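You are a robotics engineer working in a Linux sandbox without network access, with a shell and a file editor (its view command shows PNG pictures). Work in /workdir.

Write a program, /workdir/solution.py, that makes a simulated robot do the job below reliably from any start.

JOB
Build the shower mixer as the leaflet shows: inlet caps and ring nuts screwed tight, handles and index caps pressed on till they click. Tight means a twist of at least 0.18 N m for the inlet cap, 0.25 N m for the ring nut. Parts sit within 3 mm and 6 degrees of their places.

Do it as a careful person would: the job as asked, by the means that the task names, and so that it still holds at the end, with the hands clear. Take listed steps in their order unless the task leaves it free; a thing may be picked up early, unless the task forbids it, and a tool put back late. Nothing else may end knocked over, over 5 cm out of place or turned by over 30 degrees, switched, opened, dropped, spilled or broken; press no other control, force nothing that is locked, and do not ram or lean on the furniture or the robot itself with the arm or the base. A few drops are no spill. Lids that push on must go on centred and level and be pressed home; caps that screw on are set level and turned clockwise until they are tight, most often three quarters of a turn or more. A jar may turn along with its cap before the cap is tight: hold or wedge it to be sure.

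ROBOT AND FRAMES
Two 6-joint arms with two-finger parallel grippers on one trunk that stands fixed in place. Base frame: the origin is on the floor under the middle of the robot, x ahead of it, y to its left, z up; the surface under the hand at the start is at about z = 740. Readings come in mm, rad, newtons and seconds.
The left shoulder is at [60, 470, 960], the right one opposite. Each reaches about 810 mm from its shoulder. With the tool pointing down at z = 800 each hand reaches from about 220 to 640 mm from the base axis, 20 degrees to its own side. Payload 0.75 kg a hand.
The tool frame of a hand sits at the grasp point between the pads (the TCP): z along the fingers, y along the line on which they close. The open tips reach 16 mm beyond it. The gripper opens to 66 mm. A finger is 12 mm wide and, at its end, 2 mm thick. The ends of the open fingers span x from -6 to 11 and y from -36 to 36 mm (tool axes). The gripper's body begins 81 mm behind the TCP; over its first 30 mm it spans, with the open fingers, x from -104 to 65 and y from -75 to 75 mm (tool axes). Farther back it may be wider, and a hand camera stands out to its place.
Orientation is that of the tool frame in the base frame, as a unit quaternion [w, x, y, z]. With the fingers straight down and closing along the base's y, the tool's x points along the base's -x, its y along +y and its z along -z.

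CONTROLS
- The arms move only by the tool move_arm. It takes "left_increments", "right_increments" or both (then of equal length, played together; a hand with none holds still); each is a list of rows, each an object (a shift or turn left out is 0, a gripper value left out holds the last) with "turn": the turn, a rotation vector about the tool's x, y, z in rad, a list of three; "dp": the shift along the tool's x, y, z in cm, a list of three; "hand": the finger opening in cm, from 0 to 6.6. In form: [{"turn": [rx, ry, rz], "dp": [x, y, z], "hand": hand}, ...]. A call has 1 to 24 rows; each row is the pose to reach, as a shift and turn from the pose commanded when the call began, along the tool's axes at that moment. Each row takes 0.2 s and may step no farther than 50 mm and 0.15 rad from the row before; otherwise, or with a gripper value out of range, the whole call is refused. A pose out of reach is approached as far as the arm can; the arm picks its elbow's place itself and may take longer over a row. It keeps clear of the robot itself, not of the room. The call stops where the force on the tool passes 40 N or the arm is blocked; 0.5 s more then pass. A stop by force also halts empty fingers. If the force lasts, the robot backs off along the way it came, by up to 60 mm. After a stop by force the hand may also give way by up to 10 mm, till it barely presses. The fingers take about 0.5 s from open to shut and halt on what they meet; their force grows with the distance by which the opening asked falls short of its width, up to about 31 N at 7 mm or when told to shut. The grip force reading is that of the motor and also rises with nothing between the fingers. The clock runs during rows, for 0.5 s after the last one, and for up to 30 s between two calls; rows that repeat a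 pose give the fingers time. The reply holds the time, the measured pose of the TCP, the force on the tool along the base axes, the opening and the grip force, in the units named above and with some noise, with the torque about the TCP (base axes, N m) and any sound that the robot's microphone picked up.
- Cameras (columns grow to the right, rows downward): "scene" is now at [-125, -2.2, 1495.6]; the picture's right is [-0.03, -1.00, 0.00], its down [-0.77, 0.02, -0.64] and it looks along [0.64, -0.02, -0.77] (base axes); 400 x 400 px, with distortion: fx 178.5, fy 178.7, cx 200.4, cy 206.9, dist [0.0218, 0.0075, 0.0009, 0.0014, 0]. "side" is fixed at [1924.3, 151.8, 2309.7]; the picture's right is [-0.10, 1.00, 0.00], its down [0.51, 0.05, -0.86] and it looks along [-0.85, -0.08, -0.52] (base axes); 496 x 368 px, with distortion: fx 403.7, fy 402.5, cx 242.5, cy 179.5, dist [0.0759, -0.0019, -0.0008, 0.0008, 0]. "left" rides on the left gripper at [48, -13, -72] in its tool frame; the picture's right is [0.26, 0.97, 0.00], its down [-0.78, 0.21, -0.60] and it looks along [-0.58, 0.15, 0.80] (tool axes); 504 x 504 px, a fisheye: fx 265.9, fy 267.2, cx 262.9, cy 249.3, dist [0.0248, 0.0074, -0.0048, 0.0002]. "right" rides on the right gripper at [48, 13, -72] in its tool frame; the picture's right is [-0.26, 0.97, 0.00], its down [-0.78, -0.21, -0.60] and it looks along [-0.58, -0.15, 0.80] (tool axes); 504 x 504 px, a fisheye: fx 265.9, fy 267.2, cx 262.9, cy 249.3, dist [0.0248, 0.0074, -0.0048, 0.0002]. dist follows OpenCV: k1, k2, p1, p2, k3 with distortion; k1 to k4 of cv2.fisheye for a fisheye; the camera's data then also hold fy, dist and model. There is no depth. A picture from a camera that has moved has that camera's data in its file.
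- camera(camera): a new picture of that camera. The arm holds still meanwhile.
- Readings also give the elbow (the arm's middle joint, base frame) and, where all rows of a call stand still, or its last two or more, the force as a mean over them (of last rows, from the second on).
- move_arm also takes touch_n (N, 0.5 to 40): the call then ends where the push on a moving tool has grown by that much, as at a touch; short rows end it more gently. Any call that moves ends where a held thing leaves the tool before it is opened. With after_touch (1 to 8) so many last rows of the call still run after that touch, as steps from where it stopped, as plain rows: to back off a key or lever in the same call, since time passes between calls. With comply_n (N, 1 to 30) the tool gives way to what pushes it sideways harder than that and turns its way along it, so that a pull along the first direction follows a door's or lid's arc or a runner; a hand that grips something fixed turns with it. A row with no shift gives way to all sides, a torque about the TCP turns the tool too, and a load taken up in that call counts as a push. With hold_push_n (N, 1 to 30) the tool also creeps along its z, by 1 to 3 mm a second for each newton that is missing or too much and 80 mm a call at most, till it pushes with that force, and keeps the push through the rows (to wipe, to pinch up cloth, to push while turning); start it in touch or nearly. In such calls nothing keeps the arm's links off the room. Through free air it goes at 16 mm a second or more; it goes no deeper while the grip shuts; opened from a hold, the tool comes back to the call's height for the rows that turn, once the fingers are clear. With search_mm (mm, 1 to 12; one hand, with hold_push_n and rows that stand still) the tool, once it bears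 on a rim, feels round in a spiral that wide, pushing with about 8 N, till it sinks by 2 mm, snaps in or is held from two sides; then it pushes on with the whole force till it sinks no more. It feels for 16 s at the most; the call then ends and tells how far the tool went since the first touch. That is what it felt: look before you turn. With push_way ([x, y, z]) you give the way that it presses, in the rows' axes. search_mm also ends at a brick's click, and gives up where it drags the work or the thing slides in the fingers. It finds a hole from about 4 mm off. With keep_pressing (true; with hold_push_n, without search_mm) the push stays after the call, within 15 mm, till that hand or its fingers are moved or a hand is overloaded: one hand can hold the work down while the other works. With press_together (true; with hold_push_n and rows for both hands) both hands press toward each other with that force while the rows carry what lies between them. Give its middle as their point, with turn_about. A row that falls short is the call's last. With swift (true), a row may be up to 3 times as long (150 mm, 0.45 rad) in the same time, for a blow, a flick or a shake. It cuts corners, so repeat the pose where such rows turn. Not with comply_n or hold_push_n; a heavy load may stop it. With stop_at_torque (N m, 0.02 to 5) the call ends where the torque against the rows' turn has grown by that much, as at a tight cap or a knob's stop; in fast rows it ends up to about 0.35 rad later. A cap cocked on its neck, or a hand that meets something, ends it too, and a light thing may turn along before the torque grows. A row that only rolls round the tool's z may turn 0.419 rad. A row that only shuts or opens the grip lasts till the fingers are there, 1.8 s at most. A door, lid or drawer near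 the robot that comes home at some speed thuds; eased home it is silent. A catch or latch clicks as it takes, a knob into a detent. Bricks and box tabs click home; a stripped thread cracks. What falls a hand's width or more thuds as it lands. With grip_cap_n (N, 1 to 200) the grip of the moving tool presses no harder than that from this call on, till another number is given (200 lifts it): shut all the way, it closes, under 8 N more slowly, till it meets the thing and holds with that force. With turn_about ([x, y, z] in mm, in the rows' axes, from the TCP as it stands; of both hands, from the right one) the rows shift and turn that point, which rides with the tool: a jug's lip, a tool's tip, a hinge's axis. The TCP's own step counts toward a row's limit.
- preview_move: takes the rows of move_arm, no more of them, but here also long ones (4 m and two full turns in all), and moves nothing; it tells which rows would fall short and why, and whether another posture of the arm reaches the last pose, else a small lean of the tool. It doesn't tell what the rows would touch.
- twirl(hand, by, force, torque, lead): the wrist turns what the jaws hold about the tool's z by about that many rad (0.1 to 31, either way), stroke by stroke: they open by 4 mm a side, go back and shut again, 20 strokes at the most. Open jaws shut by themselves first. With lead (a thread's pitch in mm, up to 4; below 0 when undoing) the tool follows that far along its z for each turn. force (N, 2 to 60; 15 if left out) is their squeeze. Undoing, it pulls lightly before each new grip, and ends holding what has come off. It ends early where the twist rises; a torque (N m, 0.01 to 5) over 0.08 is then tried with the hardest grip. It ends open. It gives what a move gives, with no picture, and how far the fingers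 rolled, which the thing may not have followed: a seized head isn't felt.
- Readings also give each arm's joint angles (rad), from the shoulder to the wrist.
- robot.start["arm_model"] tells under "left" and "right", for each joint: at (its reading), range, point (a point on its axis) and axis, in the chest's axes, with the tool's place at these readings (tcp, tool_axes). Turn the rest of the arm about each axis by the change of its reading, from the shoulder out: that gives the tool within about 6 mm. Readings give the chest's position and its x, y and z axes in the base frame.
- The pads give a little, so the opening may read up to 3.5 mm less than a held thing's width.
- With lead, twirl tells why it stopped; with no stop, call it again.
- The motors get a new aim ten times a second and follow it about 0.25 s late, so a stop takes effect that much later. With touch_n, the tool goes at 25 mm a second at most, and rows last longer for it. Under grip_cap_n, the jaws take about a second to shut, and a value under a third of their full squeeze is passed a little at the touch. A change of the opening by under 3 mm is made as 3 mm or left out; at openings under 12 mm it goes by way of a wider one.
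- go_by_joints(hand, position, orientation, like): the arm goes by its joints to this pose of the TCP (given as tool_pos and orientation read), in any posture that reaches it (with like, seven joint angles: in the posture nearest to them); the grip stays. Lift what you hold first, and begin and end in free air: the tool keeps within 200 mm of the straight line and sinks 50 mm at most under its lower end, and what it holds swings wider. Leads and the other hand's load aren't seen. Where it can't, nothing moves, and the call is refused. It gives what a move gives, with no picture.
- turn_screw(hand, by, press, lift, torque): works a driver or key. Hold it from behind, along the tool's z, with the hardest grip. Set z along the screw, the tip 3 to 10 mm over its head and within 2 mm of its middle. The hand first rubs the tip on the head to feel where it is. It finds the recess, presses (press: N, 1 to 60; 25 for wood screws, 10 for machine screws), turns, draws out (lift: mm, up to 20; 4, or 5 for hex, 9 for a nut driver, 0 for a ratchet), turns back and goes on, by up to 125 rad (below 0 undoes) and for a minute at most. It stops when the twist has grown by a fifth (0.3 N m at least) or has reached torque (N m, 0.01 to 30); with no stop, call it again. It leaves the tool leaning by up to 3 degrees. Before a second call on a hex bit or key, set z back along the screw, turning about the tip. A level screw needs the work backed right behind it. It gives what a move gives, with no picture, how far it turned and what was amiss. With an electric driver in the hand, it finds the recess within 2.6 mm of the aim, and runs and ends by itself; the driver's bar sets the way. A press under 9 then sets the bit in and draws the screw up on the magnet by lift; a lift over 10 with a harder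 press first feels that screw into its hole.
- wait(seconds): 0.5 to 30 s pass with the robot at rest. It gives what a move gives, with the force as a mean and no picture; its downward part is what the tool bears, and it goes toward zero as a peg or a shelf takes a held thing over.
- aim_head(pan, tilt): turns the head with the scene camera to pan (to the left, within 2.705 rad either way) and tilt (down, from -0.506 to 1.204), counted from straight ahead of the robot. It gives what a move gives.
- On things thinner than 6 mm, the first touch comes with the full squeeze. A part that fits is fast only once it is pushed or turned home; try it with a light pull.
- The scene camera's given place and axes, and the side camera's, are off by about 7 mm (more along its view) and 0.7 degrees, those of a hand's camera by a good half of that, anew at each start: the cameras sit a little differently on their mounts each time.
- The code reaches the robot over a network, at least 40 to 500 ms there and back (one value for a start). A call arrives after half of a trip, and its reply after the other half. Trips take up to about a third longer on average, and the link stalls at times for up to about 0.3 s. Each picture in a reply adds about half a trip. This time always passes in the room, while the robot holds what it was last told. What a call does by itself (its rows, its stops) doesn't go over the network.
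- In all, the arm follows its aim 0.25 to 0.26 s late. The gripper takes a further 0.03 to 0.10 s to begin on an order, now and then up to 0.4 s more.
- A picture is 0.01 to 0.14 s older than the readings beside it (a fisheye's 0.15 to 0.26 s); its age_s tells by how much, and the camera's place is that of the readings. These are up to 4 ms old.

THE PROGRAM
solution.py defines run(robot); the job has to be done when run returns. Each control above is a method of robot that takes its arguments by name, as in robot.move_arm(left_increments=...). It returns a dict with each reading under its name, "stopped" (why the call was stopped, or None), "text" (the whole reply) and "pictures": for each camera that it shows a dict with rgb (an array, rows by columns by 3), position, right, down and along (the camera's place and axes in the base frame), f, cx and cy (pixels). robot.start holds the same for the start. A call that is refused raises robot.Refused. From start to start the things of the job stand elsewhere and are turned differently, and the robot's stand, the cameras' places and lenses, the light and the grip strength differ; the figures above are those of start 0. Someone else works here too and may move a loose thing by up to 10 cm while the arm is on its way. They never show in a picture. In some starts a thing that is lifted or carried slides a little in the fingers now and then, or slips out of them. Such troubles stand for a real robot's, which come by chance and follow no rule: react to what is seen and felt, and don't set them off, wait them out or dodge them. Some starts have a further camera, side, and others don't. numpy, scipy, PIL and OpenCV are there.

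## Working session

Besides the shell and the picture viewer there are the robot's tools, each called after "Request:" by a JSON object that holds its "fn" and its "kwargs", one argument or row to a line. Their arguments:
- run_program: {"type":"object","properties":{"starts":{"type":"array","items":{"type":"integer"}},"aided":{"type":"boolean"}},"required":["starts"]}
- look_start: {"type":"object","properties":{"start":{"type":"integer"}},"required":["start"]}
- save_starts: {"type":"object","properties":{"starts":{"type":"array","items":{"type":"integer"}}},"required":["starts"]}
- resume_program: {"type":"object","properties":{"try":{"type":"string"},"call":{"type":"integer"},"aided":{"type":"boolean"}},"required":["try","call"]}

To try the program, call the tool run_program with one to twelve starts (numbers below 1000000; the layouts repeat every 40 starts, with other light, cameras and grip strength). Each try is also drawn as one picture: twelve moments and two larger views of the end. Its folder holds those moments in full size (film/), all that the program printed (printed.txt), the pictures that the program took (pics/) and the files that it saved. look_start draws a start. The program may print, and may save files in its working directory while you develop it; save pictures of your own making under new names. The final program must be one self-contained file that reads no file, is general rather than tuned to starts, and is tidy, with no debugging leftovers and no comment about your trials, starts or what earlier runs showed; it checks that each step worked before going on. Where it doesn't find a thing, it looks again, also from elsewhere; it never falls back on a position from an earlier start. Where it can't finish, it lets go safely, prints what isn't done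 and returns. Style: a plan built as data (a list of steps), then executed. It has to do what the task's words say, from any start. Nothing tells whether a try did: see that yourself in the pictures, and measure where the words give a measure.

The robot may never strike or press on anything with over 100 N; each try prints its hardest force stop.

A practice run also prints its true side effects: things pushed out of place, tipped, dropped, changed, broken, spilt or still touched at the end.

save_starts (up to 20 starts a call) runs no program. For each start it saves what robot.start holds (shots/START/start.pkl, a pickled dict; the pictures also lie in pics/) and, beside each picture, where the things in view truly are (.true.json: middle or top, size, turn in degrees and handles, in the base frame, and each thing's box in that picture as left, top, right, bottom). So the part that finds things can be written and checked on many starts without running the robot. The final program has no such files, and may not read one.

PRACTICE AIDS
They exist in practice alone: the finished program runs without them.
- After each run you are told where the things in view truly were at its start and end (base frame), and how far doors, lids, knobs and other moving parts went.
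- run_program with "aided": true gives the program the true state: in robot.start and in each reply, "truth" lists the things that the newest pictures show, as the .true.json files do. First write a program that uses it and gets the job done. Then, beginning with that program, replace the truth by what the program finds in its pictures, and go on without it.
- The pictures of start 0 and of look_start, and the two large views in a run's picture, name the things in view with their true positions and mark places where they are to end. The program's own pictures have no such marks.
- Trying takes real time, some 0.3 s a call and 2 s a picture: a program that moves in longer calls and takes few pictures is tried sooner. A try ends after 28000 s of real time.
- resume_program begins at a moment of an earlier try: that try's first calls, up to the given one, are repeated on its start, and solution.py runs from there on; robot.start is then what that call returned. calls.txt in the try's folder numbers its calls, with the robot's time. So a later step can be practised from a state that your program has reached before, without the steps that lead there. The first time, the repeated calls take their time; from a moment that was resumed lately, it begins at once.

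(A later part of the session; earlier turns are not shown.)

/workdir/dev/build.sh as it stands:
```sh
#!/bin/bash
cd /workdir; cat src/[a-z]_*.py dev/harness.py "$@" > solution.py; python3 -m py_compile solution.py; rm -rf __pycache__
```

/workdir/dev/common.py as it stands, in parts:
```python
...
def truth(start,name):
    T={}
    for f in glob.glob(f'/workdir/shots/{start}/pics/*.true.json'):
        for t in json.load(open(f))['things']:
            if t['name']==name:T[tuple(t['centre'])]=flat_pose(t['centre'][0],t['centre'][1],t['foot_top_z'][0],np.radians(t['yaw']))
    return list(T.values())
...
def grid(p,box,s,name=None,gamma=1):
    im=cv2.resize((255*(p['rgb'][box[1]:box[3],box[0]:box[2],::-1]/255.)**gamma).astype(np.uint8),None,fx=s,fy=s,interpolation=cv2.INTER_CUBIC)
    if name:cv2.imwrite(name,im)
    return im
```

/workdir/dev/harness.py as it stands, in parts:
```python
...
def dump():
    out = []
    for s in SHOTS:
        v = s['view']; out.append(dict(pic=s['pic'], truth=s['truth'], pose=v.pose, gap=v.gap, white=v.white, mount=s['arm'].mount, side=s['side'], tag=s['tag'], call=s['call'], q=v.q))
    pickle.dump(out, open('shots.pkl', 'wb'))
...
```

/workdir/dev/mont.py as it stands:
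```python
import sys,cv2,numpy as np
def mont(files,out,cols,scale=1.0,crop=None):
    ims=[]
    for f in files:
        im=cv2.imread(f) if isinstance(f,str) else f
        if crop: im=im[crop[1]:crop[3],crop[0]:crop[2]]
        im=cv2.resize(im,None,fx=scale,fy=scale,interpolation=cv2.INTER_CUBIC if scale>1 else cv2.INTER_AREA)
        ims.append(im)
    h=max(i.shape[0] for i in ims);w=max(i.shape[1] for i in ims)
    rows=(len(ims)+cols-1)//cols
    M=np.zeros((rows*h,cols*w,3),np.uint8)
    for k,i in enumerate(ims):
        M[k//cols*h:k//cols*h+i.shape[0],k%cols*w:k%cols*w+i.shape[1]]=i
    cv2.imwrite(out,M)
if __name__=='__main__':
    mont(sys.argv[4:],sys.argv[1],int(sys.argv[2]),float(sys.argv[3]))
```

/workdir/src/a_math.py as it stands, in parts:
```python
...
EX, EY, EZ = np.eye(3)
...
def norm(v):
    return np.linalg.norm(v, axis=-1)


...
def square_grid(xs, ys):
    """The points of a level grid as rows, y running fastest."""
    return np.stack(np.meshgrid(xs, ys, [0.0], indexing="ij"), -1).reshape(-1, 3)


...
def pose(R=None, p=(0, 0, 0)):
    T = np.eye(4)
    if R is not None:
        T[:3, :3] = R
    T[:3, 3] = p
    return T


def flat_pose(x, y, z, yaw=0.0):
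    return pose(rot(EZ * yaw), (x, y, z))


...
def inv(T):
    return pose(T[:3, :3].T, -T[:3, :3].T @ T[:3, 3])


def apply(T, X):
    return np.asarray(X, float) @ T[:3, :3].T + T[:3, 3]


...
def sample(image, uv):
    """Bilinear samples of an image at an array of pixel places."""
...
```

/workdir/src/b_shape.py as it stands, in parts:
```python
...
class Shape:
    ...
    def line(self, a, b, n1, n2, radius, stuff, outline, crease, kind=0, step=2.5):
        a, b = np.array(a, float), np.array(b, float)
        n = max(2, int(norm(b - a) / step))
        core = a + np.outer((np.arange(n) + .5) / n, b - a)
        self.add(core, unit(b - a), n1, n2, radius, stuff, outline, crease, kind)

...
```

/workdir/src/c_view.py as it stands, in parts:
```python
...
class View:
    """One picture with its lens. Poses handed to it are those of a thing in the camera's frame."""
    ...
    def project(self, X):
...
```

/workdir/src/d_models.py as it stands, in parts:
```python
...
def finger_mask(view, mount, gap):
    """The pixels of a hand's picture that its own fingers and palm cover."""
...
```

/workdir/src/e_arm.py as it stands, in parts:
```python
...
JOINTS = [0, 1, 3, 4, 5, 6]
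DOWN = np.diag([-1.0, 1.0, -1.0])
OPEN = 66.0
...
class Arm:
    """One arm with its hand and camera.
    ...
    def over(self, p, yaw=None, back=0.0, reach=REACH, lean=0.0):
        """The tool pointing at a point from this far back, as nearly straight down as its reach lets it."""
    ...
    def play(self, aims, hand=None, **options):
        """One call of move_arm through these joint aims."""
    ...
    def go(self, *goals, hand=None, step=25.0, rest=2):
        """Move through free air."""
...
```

Request:
{"fn": "run_program", "kwargs": {
  "starts": [0,16,8],
  "aided": true
}}

```text
start 0: the program ran to its end; ended at 313 s after 252 calls; force stops 0; side effects: none; picture: runs/008_start0/film.png
truly, at the start (base frame, mm): mixer body middle [488.0, 41.0, 769.0], turned -54.0 degrees; mesh strainer middle [460.0, 429.0, 755.0], turned -93.0 degrees; red cartridge middle [560.0, 350.0, 774.0], turned -161.0 degrees; chrome sleeve middle [545.0, -200.0, 762.0], turned -100.0 degrees; mesh strainer middle [457.0, 374.0, 755.0], turned -93.0 degrees; blue cartridge middle [510.0, 342.0, 774.0], turned -180.0 degrees; chrome sleeve middle [516.0, -362.0, 762.0], turned -100.0 degrees; cover plate middle [612.0, -295.0, 749.0], turned -100.0 degrees; inlet cap middle [454.0, 319.0, 754.0], turned -93.0 degrees; ring nut middle [618.0, 380.0, 752.0], turned -93.0 degrees; red handle middle [462.0, -228.0, 759.0], turned -100.0 degrees; red index cap middle [444.0, -166.0, 749.0], turned -100.0 degrees; inlet cap middle [451.0, 257.0, 754.0], turned -93.0 degrees; ring nut middle [613.0, 290.0, 752.0], turned -93.0 degrees; blue handle middle [447.0, -307.0, 759.0], turned -100.0 degrees; blue index cap middle [410.0, -359.0, 749.0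], turned -100.0 degrees
truly, at the end (base frame, mm): mixer body middle [488.0, 41.0, 769.0], turned -54.0 degrees; red cartridge middle [560.0, 350.0, 774.0], turned -161.0 degrees; chrome sleeve middle [545.0, -200.0, 762.0], turned -100.0 degrees; blue cartridge middle [510.0, 342.0, 774.0], turned -180.0 degrees; chrome sleeve middle [516.0, -362.0, 762.0], turned -100.0 degrees; cover plate middle [612.0, -295.0, 749.0], turned -100.0 degrees; inlet cap middle [454.0, 319.0, 754.0], turned -93.0 degrees; ring nut middle [618.0, 380.0, 752.0], turned -93.0 degrees; red handle middle [462.0, -228.0, 759.0], turned -100.0 degrees; red index cap middle [444.0, -166.0, 749.0], turned -100.0 degrees; inlet cap middle [451.0, 257.0, 754.0], turned -93.0 degrees; ring nut middle [613.0, 290.0, 752.0], turned -93.0 degrees; blue handle middle [447.0, -307.0, 759.0], turned -100.0 degrees; blue index cap middle [410.0, -359.0, 749.0], turned -100.0 degrees; trim tray middle [525.0, -280.0, 746.0], turned -100.0 degrees; cartridge tray middle [540.0, 339.0, 746.0], turned -93.0 degrees
Traceback (most recent call last):
  File "solution.py", line 863, in run
    try: main(Rec(robot))
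         ~~~~^^^^^^^^^^^^
  File "solution.py", line 899, in main
    A.go(G);TAG[0]=n;A.look()
    ~~~~^^^
  File "solution.py", line 661, in go
    raise Trouble(f"the {self.side} arm cannot reach {goals[-1][:3, 3].round()}")
<run_path>.Trouble: the right arm cannot reach [ 377. -361.  812.]

start 16: the program ran to its end; ended at 453 s after 336 calls; force stops 0; side effects: none; picture: runs/008_start16/film.png
truly, at the start (base frame, mm): mixer body middle [607.0, 110.0, 769.0], turned -32.0 degrees; mesh strainer middle [514.0, 468.0, 755.0], turned -94.0 degrees; red cartridge middle [620.0, 398.0, 774.0], turned 149.0 degrees; chrome sleeve middle [599.0, -136.0, 762.0], turned -97.0 degrees; mesh strainer middle [510.0, 413.0, 755.0], turned -94.0 degrees; blue cartridge middle [574.0, 385.0, 774.0], turned -9.0 degrees; chrome sleeve middle [578.0, -298.0, 762.0], turned -97.0 degrees; cover plate middle [671.0, -228.0, 749.0], turned -97.0 degrees; inlet cap middle [506.0, 358.0, 754.0], turned -94.0 degrees; ring nut middle [670.0, 417.0, 752.0], turned -94.0 degrees; red handle middle [517.0, -168.0, 759.0], turned -97.0 degrees; red index cap middle [497.0, -106.0, 749.0], turned -97.0 degrees; inlet cap middle [502.0, 296.0, 754.0], turned -94.0 degrees; ring nut middle [664.0, 327.0, 752.0], turned -94.0 degrees; blue handle middle [507.0, -247.0, 759.0], turned -97.0 degrees; blue index cap middle [472.0, -301.0, 749.0], turned -97.0 degrees
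truly, at the end (base frame, mm): mixer body middle [561.0, 116.0, 769.0], turned -15.0 degrees; red cartridge middle [620.0, 398.0, 774.0], turned 149.0 degrees; chrome sleeve middle [599.0, -136.0, 762.0], turned -97.0 degrees; blue cartridge middle [574.0, 385.0, 774.0], turned -9.0 degrees; chrome sleeve middle [578.0, -298.0, 762.0], turned -97.0 degrees; cover plate middle [671.0, -228.0, 749.0], turned -97.0 degrees; inlet cap middle [506.0, 358.0, 754.0], turned -94.0 degrees; ring nut middle [670.0, 417.0, 752.0], turned -94.0 degrees; red handle middle [517.0, -168.0, 759.0], turned -97.0 degrees; red index cap middle [497.0, -106.0, 749.0], turned -97.0 degrees; inlet cap middle [502.0, 296.0, 754.0], turned -94.0 degrees; ring nut middle [664.0, 327.0, 752.0], turned -94.0 degrees; blue handle middle [507.0, -247.0, 759.0], turned -97.0 degrees; blue index cap middle [472.0, -301.0, 749.0], turned -97.0 degrees; cartridge tray middle [593.0, 377.0, 746.0], turned -94.0 degrees; trim tray middle [583.0, -216.0, 746.0], turned -97.0 degrees
2,step=8);A.look();log('drag',A.gap,A.force,between(A.tool,G2),robot.truth['mixer body'])
                            ~~~~^^^^^^^^^^^
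  File "solution.py", line 663, in go
    raise Trouble(f"the {self.side} arm was stopped: {self.reply['stopped']}")
<run_path>.Trouble: the left arm was stopped: stopped in row 4 (left hand): the held thing left the tool; the commanded pose is now the measured one

start 8: the program ran to its end; ended at 362 s after 280 calls; force stops 0; side effects: none; picture: runs/008_start8/film.png
truly, at the start (base frame, mm): mixer body middle [553.0, -66.0, 769.0], turned 138.0 degrees; red cartridge middle [496.0, 285.0, 774.0], turned -133.0 degrees; chrome sleeve middle [547.0, -273.0, 762.0], turned -93.0 degrees; blue cartridge middle [556.0, 248.0, 774.0], turned -2.0 degrees; chrome sleeve middle [537.0, -437.0, 762.0], turned -93.0 degrees; cover plate middle [625.0, -360.0, 749.0], turned -93.0 degrees; inlet cap middle [460.0, 219.0, 754.0], turned -89.0 degrees; ring nut middle [619.0, 292.0, 752.0], turned -89.0 degrees; red handle middle [468.0, -311.0, 759.0], turned -93.0 degrees; red index cap middle [443.0, -251.0, 749.0], turned -93.0 degrees; inlet cap middle [461.0, 157.0, 754.0], turned -89.0 degrees; ring nut middle [621.0, 202.0, 752.0], turned -89.0 degrees; blue handle middle [463.0, -391.0, 759.0], turned -93.0 degrees; blue index cap middle [432.0, -447.0, 749.0], turned -93.0 degrees; trim tray middle [537.0, -355.0, 746.0], turned -93.0 degrees; cartridge tray middle [545.0, 245.0, 746.0], turned -89.0 degrees
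truly, at the end (base frame, mm): mixer body middle [488.0, -54.0, 769.0], turned 140.0 degrees; mesh strainer middle [458.0, 329.0, 755.0], turned -89.0 degrees; red cartridge middle [496.0, 285.0, 774.0], turned -133.0 degrees; chrome sleeve middle [547.0, -273.0, 762.0], turned -93.0 degrees; mesh strainer middle [459.0, 274.0, 755.0], turned -89.0 degrees; blue cartridge middle [556.0, 248.0, 774.0], turned -2.0 degrees; chrome sleeve middle [537.0, -437.0, 762.0], turned -93.0 degrees; cover plate middle [625.0, -360.0, 749.0], turned -93.0 degrees; inlet cap middle [460.0, 219.0, 754.0], turned -89.0 degrees; ring nut middle [619.0, 292.0, 752.0], turned -89.0 degrees; red handle middle [468.0, -311.0, 759.0], turned -93.0 degrees; red index cap middle [443.0, -251.0, 749.0], turned -93.0 degrees; inlet cap middle [461.0, 157.0, 754.0], turned -89.0 degrees; ring nut middle [621.0, 202.0, 752.0], turned -89.0 degrees; blue handle middle [522.0, -386.0, 759.0], turned -94.0 degrees; blue index cap middle [432.0, -447.0, 749.0], turned -93.0 degrees
tep=8);A.look();log('drag',A.gap,A.force,between(A.tool,G2),robot.truth['mixer body'])
                            ~~~~^^^^^^^^^^^
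  File "solution.py", line 663, in go
    raise Trouble(f"the {self.side} arm was stopped: {self.reply['stopped']}")
<run_path>.Trouble: the right arm was stopped: stopped in row 12 (right hand): the held thing left the tool; the commanded pose is now the measured one
```

```bash
cd /workdir && cut -c1-230 runs/008_start16/log.txt; grep -v -E "settle|down|cal " runs/008_start8/log.txt | cut -c1-250 | tail -22; grep -i -E "side|push|moved" runs/008_start8/printed.txt | head -5
```

```text
truth [{'name': 'mixer body', 'centre': [607.0, 110.0, 769.0], 'size': [176.0, 154.0, 58.0], 'yaw': -32.0, 'tilt': 0, 'foot_top_z': [740.0, 798.0]}]
left fingers True [ 44.29 -11.08 -68.39]
left cal 0.61 1.55 [597.1  103.38 739.98] -29.84 [-0.02 -0.29  0.28  1.87  1.93  0.8 ]
left cal 0.61 1.99 [594.95 100.58 740.01] -32.19 [ 0.   -0.32  0.39  2.52  1.91 -1.52]
left cal 0.68 2.95 [595.82 102.45 740.16] -31.75 [ 0.01 -0.23 -0.04  2.15  2.37 -1.07]
left cal 0.6 1.32 [595.82 102.4  739.9 ] -31.54 [ 0.02 -0.26 -0.07  2.09  2.44 -0.79]
left cal 0.61 5.54 [596.44 102.24 739.98] -31.57 [ 0.02 -0.07 -0.15  2.06  2.25 -0.87]
left cal 0.6 0.45 [596.22 102.22 739.98] -31.71 [ 0.02 -0.12 -0.1   2.07  2.28 -0.91]
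settle [-2.38  1.35  0.06] 12 0.56 0.32 [-0.34  0.3   0.4 ]
     down 5 [-0.3   0.32 -1.67]
     down 15 [-0.65  0.31 -2.34]
settle [1.41 0.47 0.45] 1 0.28 0.89 [-0.45  0.33  0.14]
     down 5 [-0.82  0.5  -2.42]
     down 15 [-0.35  0.03 -0.47]
settle [-0.19  0.51  2.54] 12 1.45 0.76 [-0.68  0.11 -0.18]
     down 5 [-0.5   0.61 -0.57]
     down 15 [-0.42  1.03 -1.33]
settle [-2.58  0.09 -1.12] 11 0.23 -0.1 [0.2  0.52 0.03]
     down 5 [-1.39  0.71 -0.94]
     down 15 [-2.03  1.35 -1.22]
settle [-0.4   0.72 -1.08] 3 0.17 0.38 [-0.28 -0.03 -0.2 ]
     down 5 [-0.63  0.6  -2.19]
     down 15 [ 0.31 -0.58 -1.97]
settle [ 2.48 -0.8  -0.82] 12 0.75 -0.22 [-0.4   0.23  0.02]
     down 5 [-0.58  0.19 -0.36]
     down 15 [-0.13 -0.02  0.59]
settle [ 0.66 -2.68 -0.63] 12 0.97 -0.07 [-0.61 -0.06 -0.12]
     down 5 [-1.64  0.91 -0.56]
     down 15 [-2.56 -0.42  1.87]
settle [-0.01 -0.41  3.47] 2 0.27 0.61 [ 0.22  0.05 -0.23]
     down 5 [-0.67 -0.95  0.23]
     down 15 [-0.27 -0.45  0.94]
[[ -1.78 -31.92  -6.45  -4.95  -5.74  -2.81]
 [  1.5    6.04  10.81  -0.6    3.86   4.92]]
right fingers True [ 50.97  16.99 -80.24]
right cal 0.73 1.04 [591.77 124.55 740.  ] -31.06 [-0.03 -0.    0.12  2.37  0.54  1.94]
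right cal 0.71 4.47 [588.62 127.62 740.01] -30.62 [ 0.02 -0.01  0.2   3.59  0.56  0.54]
right cal 0.68 3.71 [586.24 128.51 740.03] -29.99 [ 0.01 -0.08  0.34  4.49  0.49 -0.61]
right cal 0.75 6.2 [585.75 128.9  740.03] -29.79 [ 0.09 -0.16  0.38  4.21  0.64 -0.21]
right cal 0.73 2.9 [584.21 128.46 740.19] -29.74 [ 0.12 -0.5   0.91  4.5   0.51 -0.45]
right cal 0.67 1.92 [583.35 128.98 740.12] -29.68 [ 0.16 -0.46  0.82  4.54  0.58 -0.52]
settle [-1.14  0.82  2.77] 12 0.44 0.24 [-0.31  0.54 -0.22]
     down 5 [ 1.01  1.88 -1.62]
     down 15 [-1.04 -0.13 -0.51]
settle [-1.97  0.81  5.79] 3 0.34 -0.15 [-0.22 -0.48  0.25]
     down 5 [-0.51 -1.5   0.97]
     down 15 [-0.23 -1.45 -1.74]
settle [1.38 0.56 4.83] 12 1.11 -1.26 [ 0.19  0.06 -0.04]
     down 5 [ 0.52 -1.15 -0.85]
     down 15 [-0.27 -1.19 -1.42]
settle [-1.57  0.89 -0.92] 12 0.38 0.54 [-0.11  0.3   0.24]
     down 5 [0.4  2.84 0.01]
     down 15 [ 1.18  1.85 -1.02]
settle [0.74 2.74 1.95] 6 0.4 0.83 [ 0.31 -0.35  0.31]
     down 5 [-0.58  0.28  0.65]
     down 15 [-0.31  0.46 -0.27]
settle [ 0.3   1.21 -3.  ] 12 0.67 0.29 [-0.04 -0.28 -0.03]
     down 5 [-0.56 -1.06 -2.31]
     down 15 [-1.15 -0.56 -1.35]
settle [-2.91  1.08  0.03] 12 2.34 0.56 [ 1.03 -0.11  0.01]
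     down 5 [-0.98 -0.68 -0.93]
     down 15 [-0.97 -1.3  -0.76]
settle [0.89 1.42 0.6 ] 12 0.27 -4.09 [0.22 0.66 0.08]
     down 5 [-0.58 -0.45 -0.29]
     down 15 [-1.73  0.12  0.77]
[[ -1.23 -27.82  -7.78  -0.38  -3.32   2.66]
 [  3.7    9.37   4.99  -2.84   3.     2.85]]
grip 31.8 [ 6.9 -4.5  0.1] [ 0.14 -0.42 -1.65 -0.   -0.01  0.  ]
[{'name': 'mixer body', 'centre': [607.0, 110.0, 769.0], 'size': [176.0, 154.0, 58.0], 'yaw': -32.0, 'tilt': 0, 'foot_top_z': [740.0, 798.0]}]
drag 31.7 [ 26.4 -12.6   0.2] [-9.16 -5.1  -1.3   0.    0.01 -0.01] [{'name': 'mixer body', 'centre': [595.0, 115.0, 769.0], 'size': [176.0, 154.0, 58.0], 'yaw': -28.0, 'tilt': 0, 'foot_top_z': [740.0, 798.0]}]
drag 29.1 [21.2 -5.6 -0.4] [-13.02 -12.32  -0.7   -0.01   0.01  -0.03] [{'name': 'mixer body', 'centre': [559.0, 119.0, 769.0], 'size': [176.0, 154.0, 58.0], 'yaw': -17.0, 'tilt': 0, 'foot_top_z': [740.0, 798.0]}]
   call 336 move_arm {} | stopped in row 4 (left hand): the held thing left the tool; the commanded pose is now the measured one
Traceback (most recent call last):
  File "solution.py", line 863, in run
    try: main(Rec(robot))
         ~~~~^^^^^^^^^^^^
  File "solution.py", line 910, in main
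    G2=moved(G,d*[k,k*k,0]);A.go(G2,step=8);A.look();log('drag',A.gap,A.force,between(A.tool,G2),robot.truth['mixer body'])
                            ~~~~^^^^^^^^^^^
  File "solution.py", line 663, in go
    raise Trouble(f"the {self.side} arm was stopped: {self.reply['stopped']}")
<run_path>.Trouble: the left arm was stopped: stopped in row 4 (left hand): the held thing left the tool; the commanded pose is now the measured one

left fingers True [ 39.67  -6.5  -65.95]
[[ -4.51 -29.75  -2.86  -0.66  -7.68   0.32]
 [  2.51  11.97   6.65   0.87   1.91  -0.5 ]]
right fingers True [ 44.39  13.64 -73.3 ]
[[ -2.09 -30.12  -9.81   5.61  -2.15  -5.59]
 [ -0.58   9.62   1.82   6.51   6.29   0.14]]
grip 31.7 [-1.4 -1.6  3.7] [ 0.15  0.27  0.9  -0.   -0.   -0.01]
[{'name': 'mixer body', 'centre': [553.0, -66.0, 769.0], 'size': [176.0, 154.0, 58.0], 'yaw': 138.0, 'tilt': 0, 'foot_top_z': [740.0, 798.0]}]
drag 31.5 [23.9 15.9 -3.6] [-12.4    5.94   0.85  -0.     0.02   0.03] [{'name': 'mixer body', 'centre': [547.0, -67.0, 769.0], 'size': [176.0, 154.0, 58.0], 'yaw': 141.0, 'tilt': 0, 'foot_top_z': [740.0, 798.0]}]
drag 31.5 [20.   7.9 -3.8] [-18.1   16.31   1.51   0.01   0.02   0.03] [{'name': 'mixer body', 'centre': [513.0, -67.0, 769.0], 'size': [176.0, 154.0, 58.0], 'yaw': 143.0, 'tilt': 0, 'foot_top_z': [740.0, 798.0]}]
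   call 280 move_arm {} | stopped in row 12 (right hand): the held thing left the tool; the commanded pose is now the measured one
Traceback (most recent call last):
  File "solution.py", line 863, in run
    try: main(Rec(robot))
         ~~~~^^^^^^^^^^^^
  File "solution.py", line 910, in main
    G2=moved(G,d*[k,k*k,0]);A.go(G2,step=8);A.look();log('drag',A.gap,A.force,between(A.tool,G2),robot.truth['mixer body'])
                            ~~~~^^^^^^^^^^^
  File "solution.py", line 663, in go
    raise Trouble(f"the {self.side} arm was stopped: {self.reply['stopped']}")
<run_path>.Trouble: the right arm was stopped: stopped in row 12 (right hand): the held thing left the tool; the commanded pose is now the measured one

    raise Trouble(f"the {self.side} arm was stopped: {self.reply['stopped']}")
```

```bash
cd /workdir && cat > dev/x2.py <<'E'
def home(A): return pose(DOWN,(300,A.way*340,960))
def main(robot):
    L,R=Arm(robot,'left'),Arm(robot,'right')
    for A in(L,R):A.go(home(A),hand=OPEN)
    A=L;A.go(A.over(np.array([370,60,850.])));D=[]
    a=A.aim.copy();sg=np.array([1,1,-1,1,1,1])
    def step(d,n=1):
        a[:]+=d;A.play([a.copy()]*n);D.append((a.copy(),A.q.copy(),np.array(A.reply['left_joint angles'])[JOINTS],A.reply['clock']))
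    for k in range(60):step(sg*0.001)
    for k in range(10):step(0)
    for k in range(70):step(-sg*0.001)
    for k in range(25):step(sg*0.003)
    for k in range(25):step(-sg*0.003)
    pickle.dump(D,open('id.pkl','wb'))
E
dev/build.sh dev/x2.py; cd dev; cat > e1.py <<'E'
from common import *
ims=[]
for st in range(40):
    s=pickle.load(open(f'/workdir/shots/{st}/start.pkl','rb'));v=View(s['pictures']['scene'])
    xs=np.arange(100,500,2.);g=square_grid(xs,np.arange(-150,151,10.))+EZ*740
    I=sample(v.rgb,v.project(apply(inv(v.given),g))).mean(-1).reshape(len(xs),-1);p=np.median(I,1);e=xs[np.diff(p).argmax()]
    caps=truth(st,'inlet cap');b=truth(st,'mixer body')[0];ix=truth(st,'red index cap')
    print(st,e,b[:2,3],min([c[:2,3].tolist() for c in caps],key=lambda c:c[1]),ix[0][:2,3] if ix else None,s['chest position'][2],end=' | ' if st%2==0 else '\n')
E
python3 e1.py
```

```text
0 226.0 [488.  41.] [451.0, 257.0] [ 444. -166.] 960.1 | 1 226.0 [455.  31.] [464.0, 249.0] [ 446. -162.] 960.0
2 224.0 [538. -12.] [465.0, 193.0] [ 425. -202.] 960.2 | 3 234.0 [565. -39.] [465.0, 193.0] [ 432. -207.] 960.0
4 210.0 [494.   4.] [465.0, 242.0] [ 436. -197.] 960.0 | 5 216.0 [562.  49.] [455.0, 240.0] [ 433. -150.] 959.9
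6 232.0 [558.   3.] [465.0, 243.0] [ 437. -165.] 960.1 | 7 222.0 [568.  65.] [458.0, 253.0] [ 446. -148.] 960.0
8 238.0 [553. -66.] [461.0, 157.0] [ 443. -251.] 960.1 | 9 216.0 [545.  89.] [487.0, 290.0] [ 491. -133.] 960.0
10 218.0 [565.  70.] [452.0, 249.0] [ 431. -175.] 960.0 | 11 218.0 [549.  86.] [515.0, 293.0] [ 471. -123.] 960.1
12 220.0 [487.  -1.] [452.0, 201.0] [ 442. -205.] 960.0 | 13 216.0 [553.   9.] [446.0, 236.0] [ 441. -174.] 959.9
14 234.0 [502.  30.] [451.0, 224.0] [ 442. -172.] 960.0 | 15 218.0 [550.  60.] [465.0, 243.0] [ 416. -174.] 960.0
16 220.0 [607. 110.] [502.0, 296.0] [ 497. -106.] 960.0 | 17 218.0 [534.  -2.] [449.0, 256.0] [ 452. -175.] 960.0
18 216.0 [555. -29.] [457.0, 146.0] [ 424. -289.] 960.2 | 19 224.0 [497.  76.] [465.0, 243.0] [ 440. -158.] 960.0
20 220.0 [534.  40.] [465.0, 243.0] [ 448. -174.] 960.1 | 21 230.0 [545. -35.] [510.0, 177.0] [ 499. -239.] 959.8
22 218.0 [469.  40.] [458.0, 251.0] [ 449. -138.] 960.0 | 23 230.0 [545.  27.] [465.0, 243.0] [ 450. -165.] 960.0
24 228.0 [565.   1.] [465.0, 223.0] [ 449. -184.] 959.9 | 25 226.0 [553.  84.] [465.0, 293.0] [ 446. -130.] 960.1
26 210.0 [502. -37.] [515.0, 199.0] [ 494. -197.] 960.1 | 27 226.0 [594.  56.] [515.0, 293.0] [493. -97.] 960.0
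28 206.0 [460.  72.] [450.0, 316.0] [ 413. -133.] 959.8 | 29 220.0 [506. -46.] [515.0, 193.0] [ 486. -222.] 960.2
30 220.0 [561.  26.] [465.0, 243.0] [ 447. -186.] 960.1 | 31 236.0 [558. 105.] [460.0, 334.0] [430. -78.] 960.1
32 240.0 [576.  49.] [460.0, 277.0] [ 453. -169.] 960.0 | 33 234.0 [544.  19.] [465.0, 243.0] [ 419. -159.] 960.0
34 220.0 [458.  61.] [454.0, 226.0] [ 452. -155.] 959.9 | 35 240.0 [547.   2.] [459.0, 230.0] [ 434. -177.] 960.0
36 222.0 [508.  91.] [465.0, 293.0] [ 431. -130.] 960.0 | 37 226.0 [462.  77.] [467.0, 230.0] [ 432. -172.] 960.0
38 234.0 [571.   9.] [453.0, 245.0] [ 436. -176.] 959.9 | 39 242.0 [513.  85.] [489.0, 293.0] [ 476. -123.] 960.0
```

Request:
{"fn": "run_program", "kwargs": {
  "starts": [16]
}}

```text
start 16: the program ran to its end; ended at 187 s after 193 calls; force stops 0; side effects: none; picture: runs/009_start16/film.png
truly, at the start (base frame, mm): mixer body middle [607.0, 110.0, 769.0], turned -32.0 degrees; mesh strainer middle [514.0, 468.0, 755.0], turned -94.0 degrees; red cartridge middle [620.0, 398.0, 774.0], turned 149.0 degrees; chrome sleeve middle [599.0, -136.0, 762.0], turned -97.0 degrees; mesh strainer middle [510.0, 413.0, 755.0], turned -94.0 degrees; blue cartridge middle [574.0, 385.0, 774.0], turned -9.0 degrees; chrome sleeve middle [578.0, -298.0, 762.0], turned -97.0 degrees; cover plate middle [671.0, -228.0, 749.0], turned -97.0 degrees; inlet cap middle [506.0, 358.0, 754.0], turned -94.0 degrees; ring nut middle [670.0, 417.0, 752.0], turned -94.0 degrees; red handle middle [517.0, -168.0, 759.0], turned -97.0 degrees; red index cap middle [497.0, -106.0, 749.0], turned -97.0 degrees; inlet cap middle [502.0, 296.0, 754.0], turned -94.0 degrees; ring nut middle [664.0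, 327.0, 752.0], turned -94.0 degrees; blue handle middle [507.0, -247.0, 759.0], turned -97.0 degrees; blue index cap middle [472.0, -301.0, 749.0], turned -97.0 degrees
truly, at the end (base frame, mm): mixer body middle [607.0, 110.0, 769.0], turned -32.0 degrees; red cartridge middle [620.0, 398.0, 774.0], turned 149.0 degrees; chrome sleeve middle [599.0, -136.0, 762.0], turned -97.0 degrees; blue cartridge middle [574.0, 385.0, 774.0], turned -9.0 degrees; chrome sleeve middle [578.0, -298.0, 762.0], turned -97.0 degrees; cover plate middle [671.0, -228.0, 749.0], turned -97.0 degrees; inlet cap middle [506.0, 358.0, 754.0], turned -94.0 degrees; ring nut middle [670.0, 417.0, 752.0], turned -94.0 degrees; red handle middle [517.0, -168.0, 759.0], turned -97.0 degrees; red index cap middle [497.0, -106.0, 749.0], turned -97.0 degrees; inlet cap middle [502.0, 296.0, 754.0], turned -94.0 degrees; ring nut middle [664.0, 327.0, 752.0], turned -94.0 degrees; blue handle middle [507.0, -247.0, 759.0], turned -97.0 degrees; blue index cap middle [472.0, -301.0, 749.0], turned -97.0 degrees; trim tray middle [583.0, -216.0, 746.0], turned -97.0 degrees; cartridge tray middle [593.0, 377.0, 746.0], turned -94.0 degrees
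```

```bash
cd /workdir/dev && cat > plot.py <<'E'
import numpy as np,cv2
def plot(series,w=620,h=330,title=''):
    im=np.full((h,w,3),255,np.uint8);X=np.concatenate([s[0] for s in series]);Y=np.concatenate([s[1] for s in series])
    x0,x1,y0,y1=X.min(),X.max()+1e-9,Y.min(),Y.max()+1e-9
    f=lambda x,y:(int(40+(x-x0)/(x1-x0)*(w-50)),int(h-20-(y-y0)/(y1-y0)*(h-40)))
    for t in np.linspace(y0,y1,6):cv2.line(im,f(x0,t),f(x1,t),(225,225,225));cv2.putText(im,'%.1f'%t,(0,f(0,t)[1]),0,.35,(0,0,0))
    for t in np.linspace(x0,x1,6):cv2.putText(im,'%.0f'%t,(f(t,0)[0]-8,h-4),0,.35,(0,0,0))
    for k,(x,y) in enumerate(series):
        c=[(255,0,0),(0,0,255),(0,160,0),(0,140,255),(200,0,200),(0,0,0)][k%6]
        cv2.polylines(im,[np.array([f(a,b) for a,b in zip(x,y)])],False,c,1,cv2.LINE_AA)
        for a,b in zip(x,y):cv2.circle(im,f(a,b),2,c,-1)
    cv2.putText(im,title,(50,12),0,.45,(0,0,0));return im
E
cat > id1.py <<'E'
from common import *
from plot import plot
D=pickle.load(open('../runs/009_start16/id.pkl','rb'));a=np.array([d[0] for d in D]);q=np.array([d[1] for d in D])
mont([plot([((a[s,j]-a[0,j])*1e3,(q[s,j]-a[0,j])*1e3) for s in(slice(0,70),slice(70,140),slice(140,165),slice(165,190))],title=str(j)) for j in range(6)],'m.png',3)
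E
python3 id1.py
```

```text
(no output)
```

View /workdir/dev/m.png

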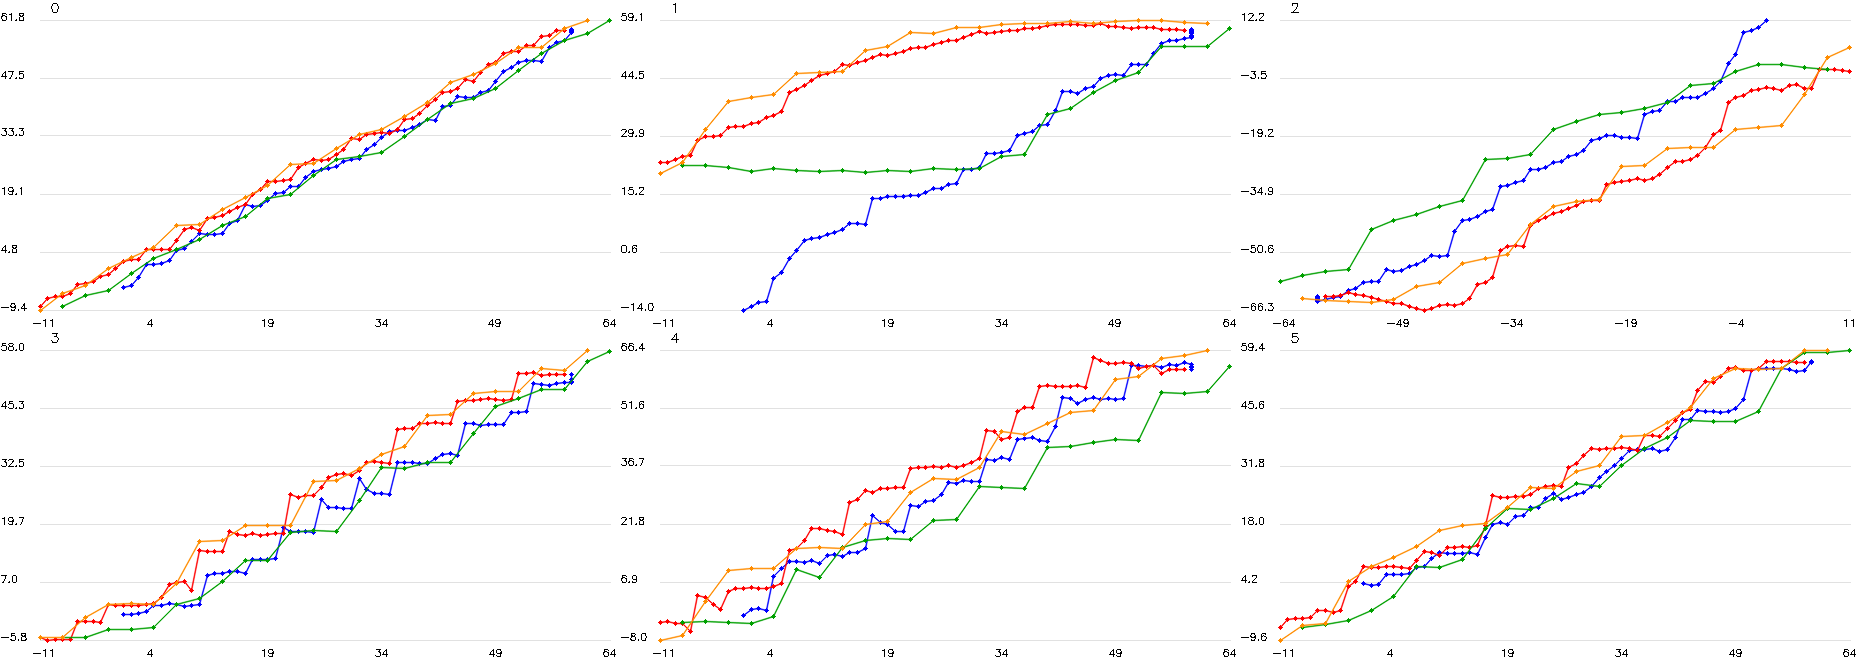

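```bash
cd /workdir/dev && cat >> common.py <<'E'
def shots(run):
    out=pickle.load(open(f'/workdir/runs/{run}/shots.pkl','rb'))
    return out
def mkview(s):
    v=View(s['pic'],s['white']);v.pose=s['pose'];v.gap=s['gap'];v.q=s['q'];v.mount=s['mount'];v.bare=v.blind.copy();v.blind|=finger_mask(v,s['mount'],s['gap']);return v
def tpose(t): return flat_pose(t['centre'][0],t['centre'][1],t['foot_top_z'][0],np.radians(t['yaw']))
E
cat > v1.py <<'E'
from common import *
ims=[]
S=shots('008_start8')
for n in('mesh strainer','inlet cap','red cartridge','blue cartridge','ring nut','chrome sleeve','red handle','red index cap'):
    ss=[s for s in S if s['tag']==n]
    for s in(ss[0],ss[2]):
        r=75 if 'cartr' in n or n in('chrome sleeve','red handle') else 50
        v=mkview(s);c=[v.project(apply(inv(v.pose),t['centre'])) for t in s['truth'] if t['name']==n];c=min(c,key=lambda u:norm(u-[260,190])).astype(int)
        ims.append(grid(s['pic'],(c[0]-r,c[1]-r,c[0]+r,c[1]+r),225/r,gamma=0.8))
mont(ims,'m.png',4)
E
python3 v1.py
```

```text
(no output)
```

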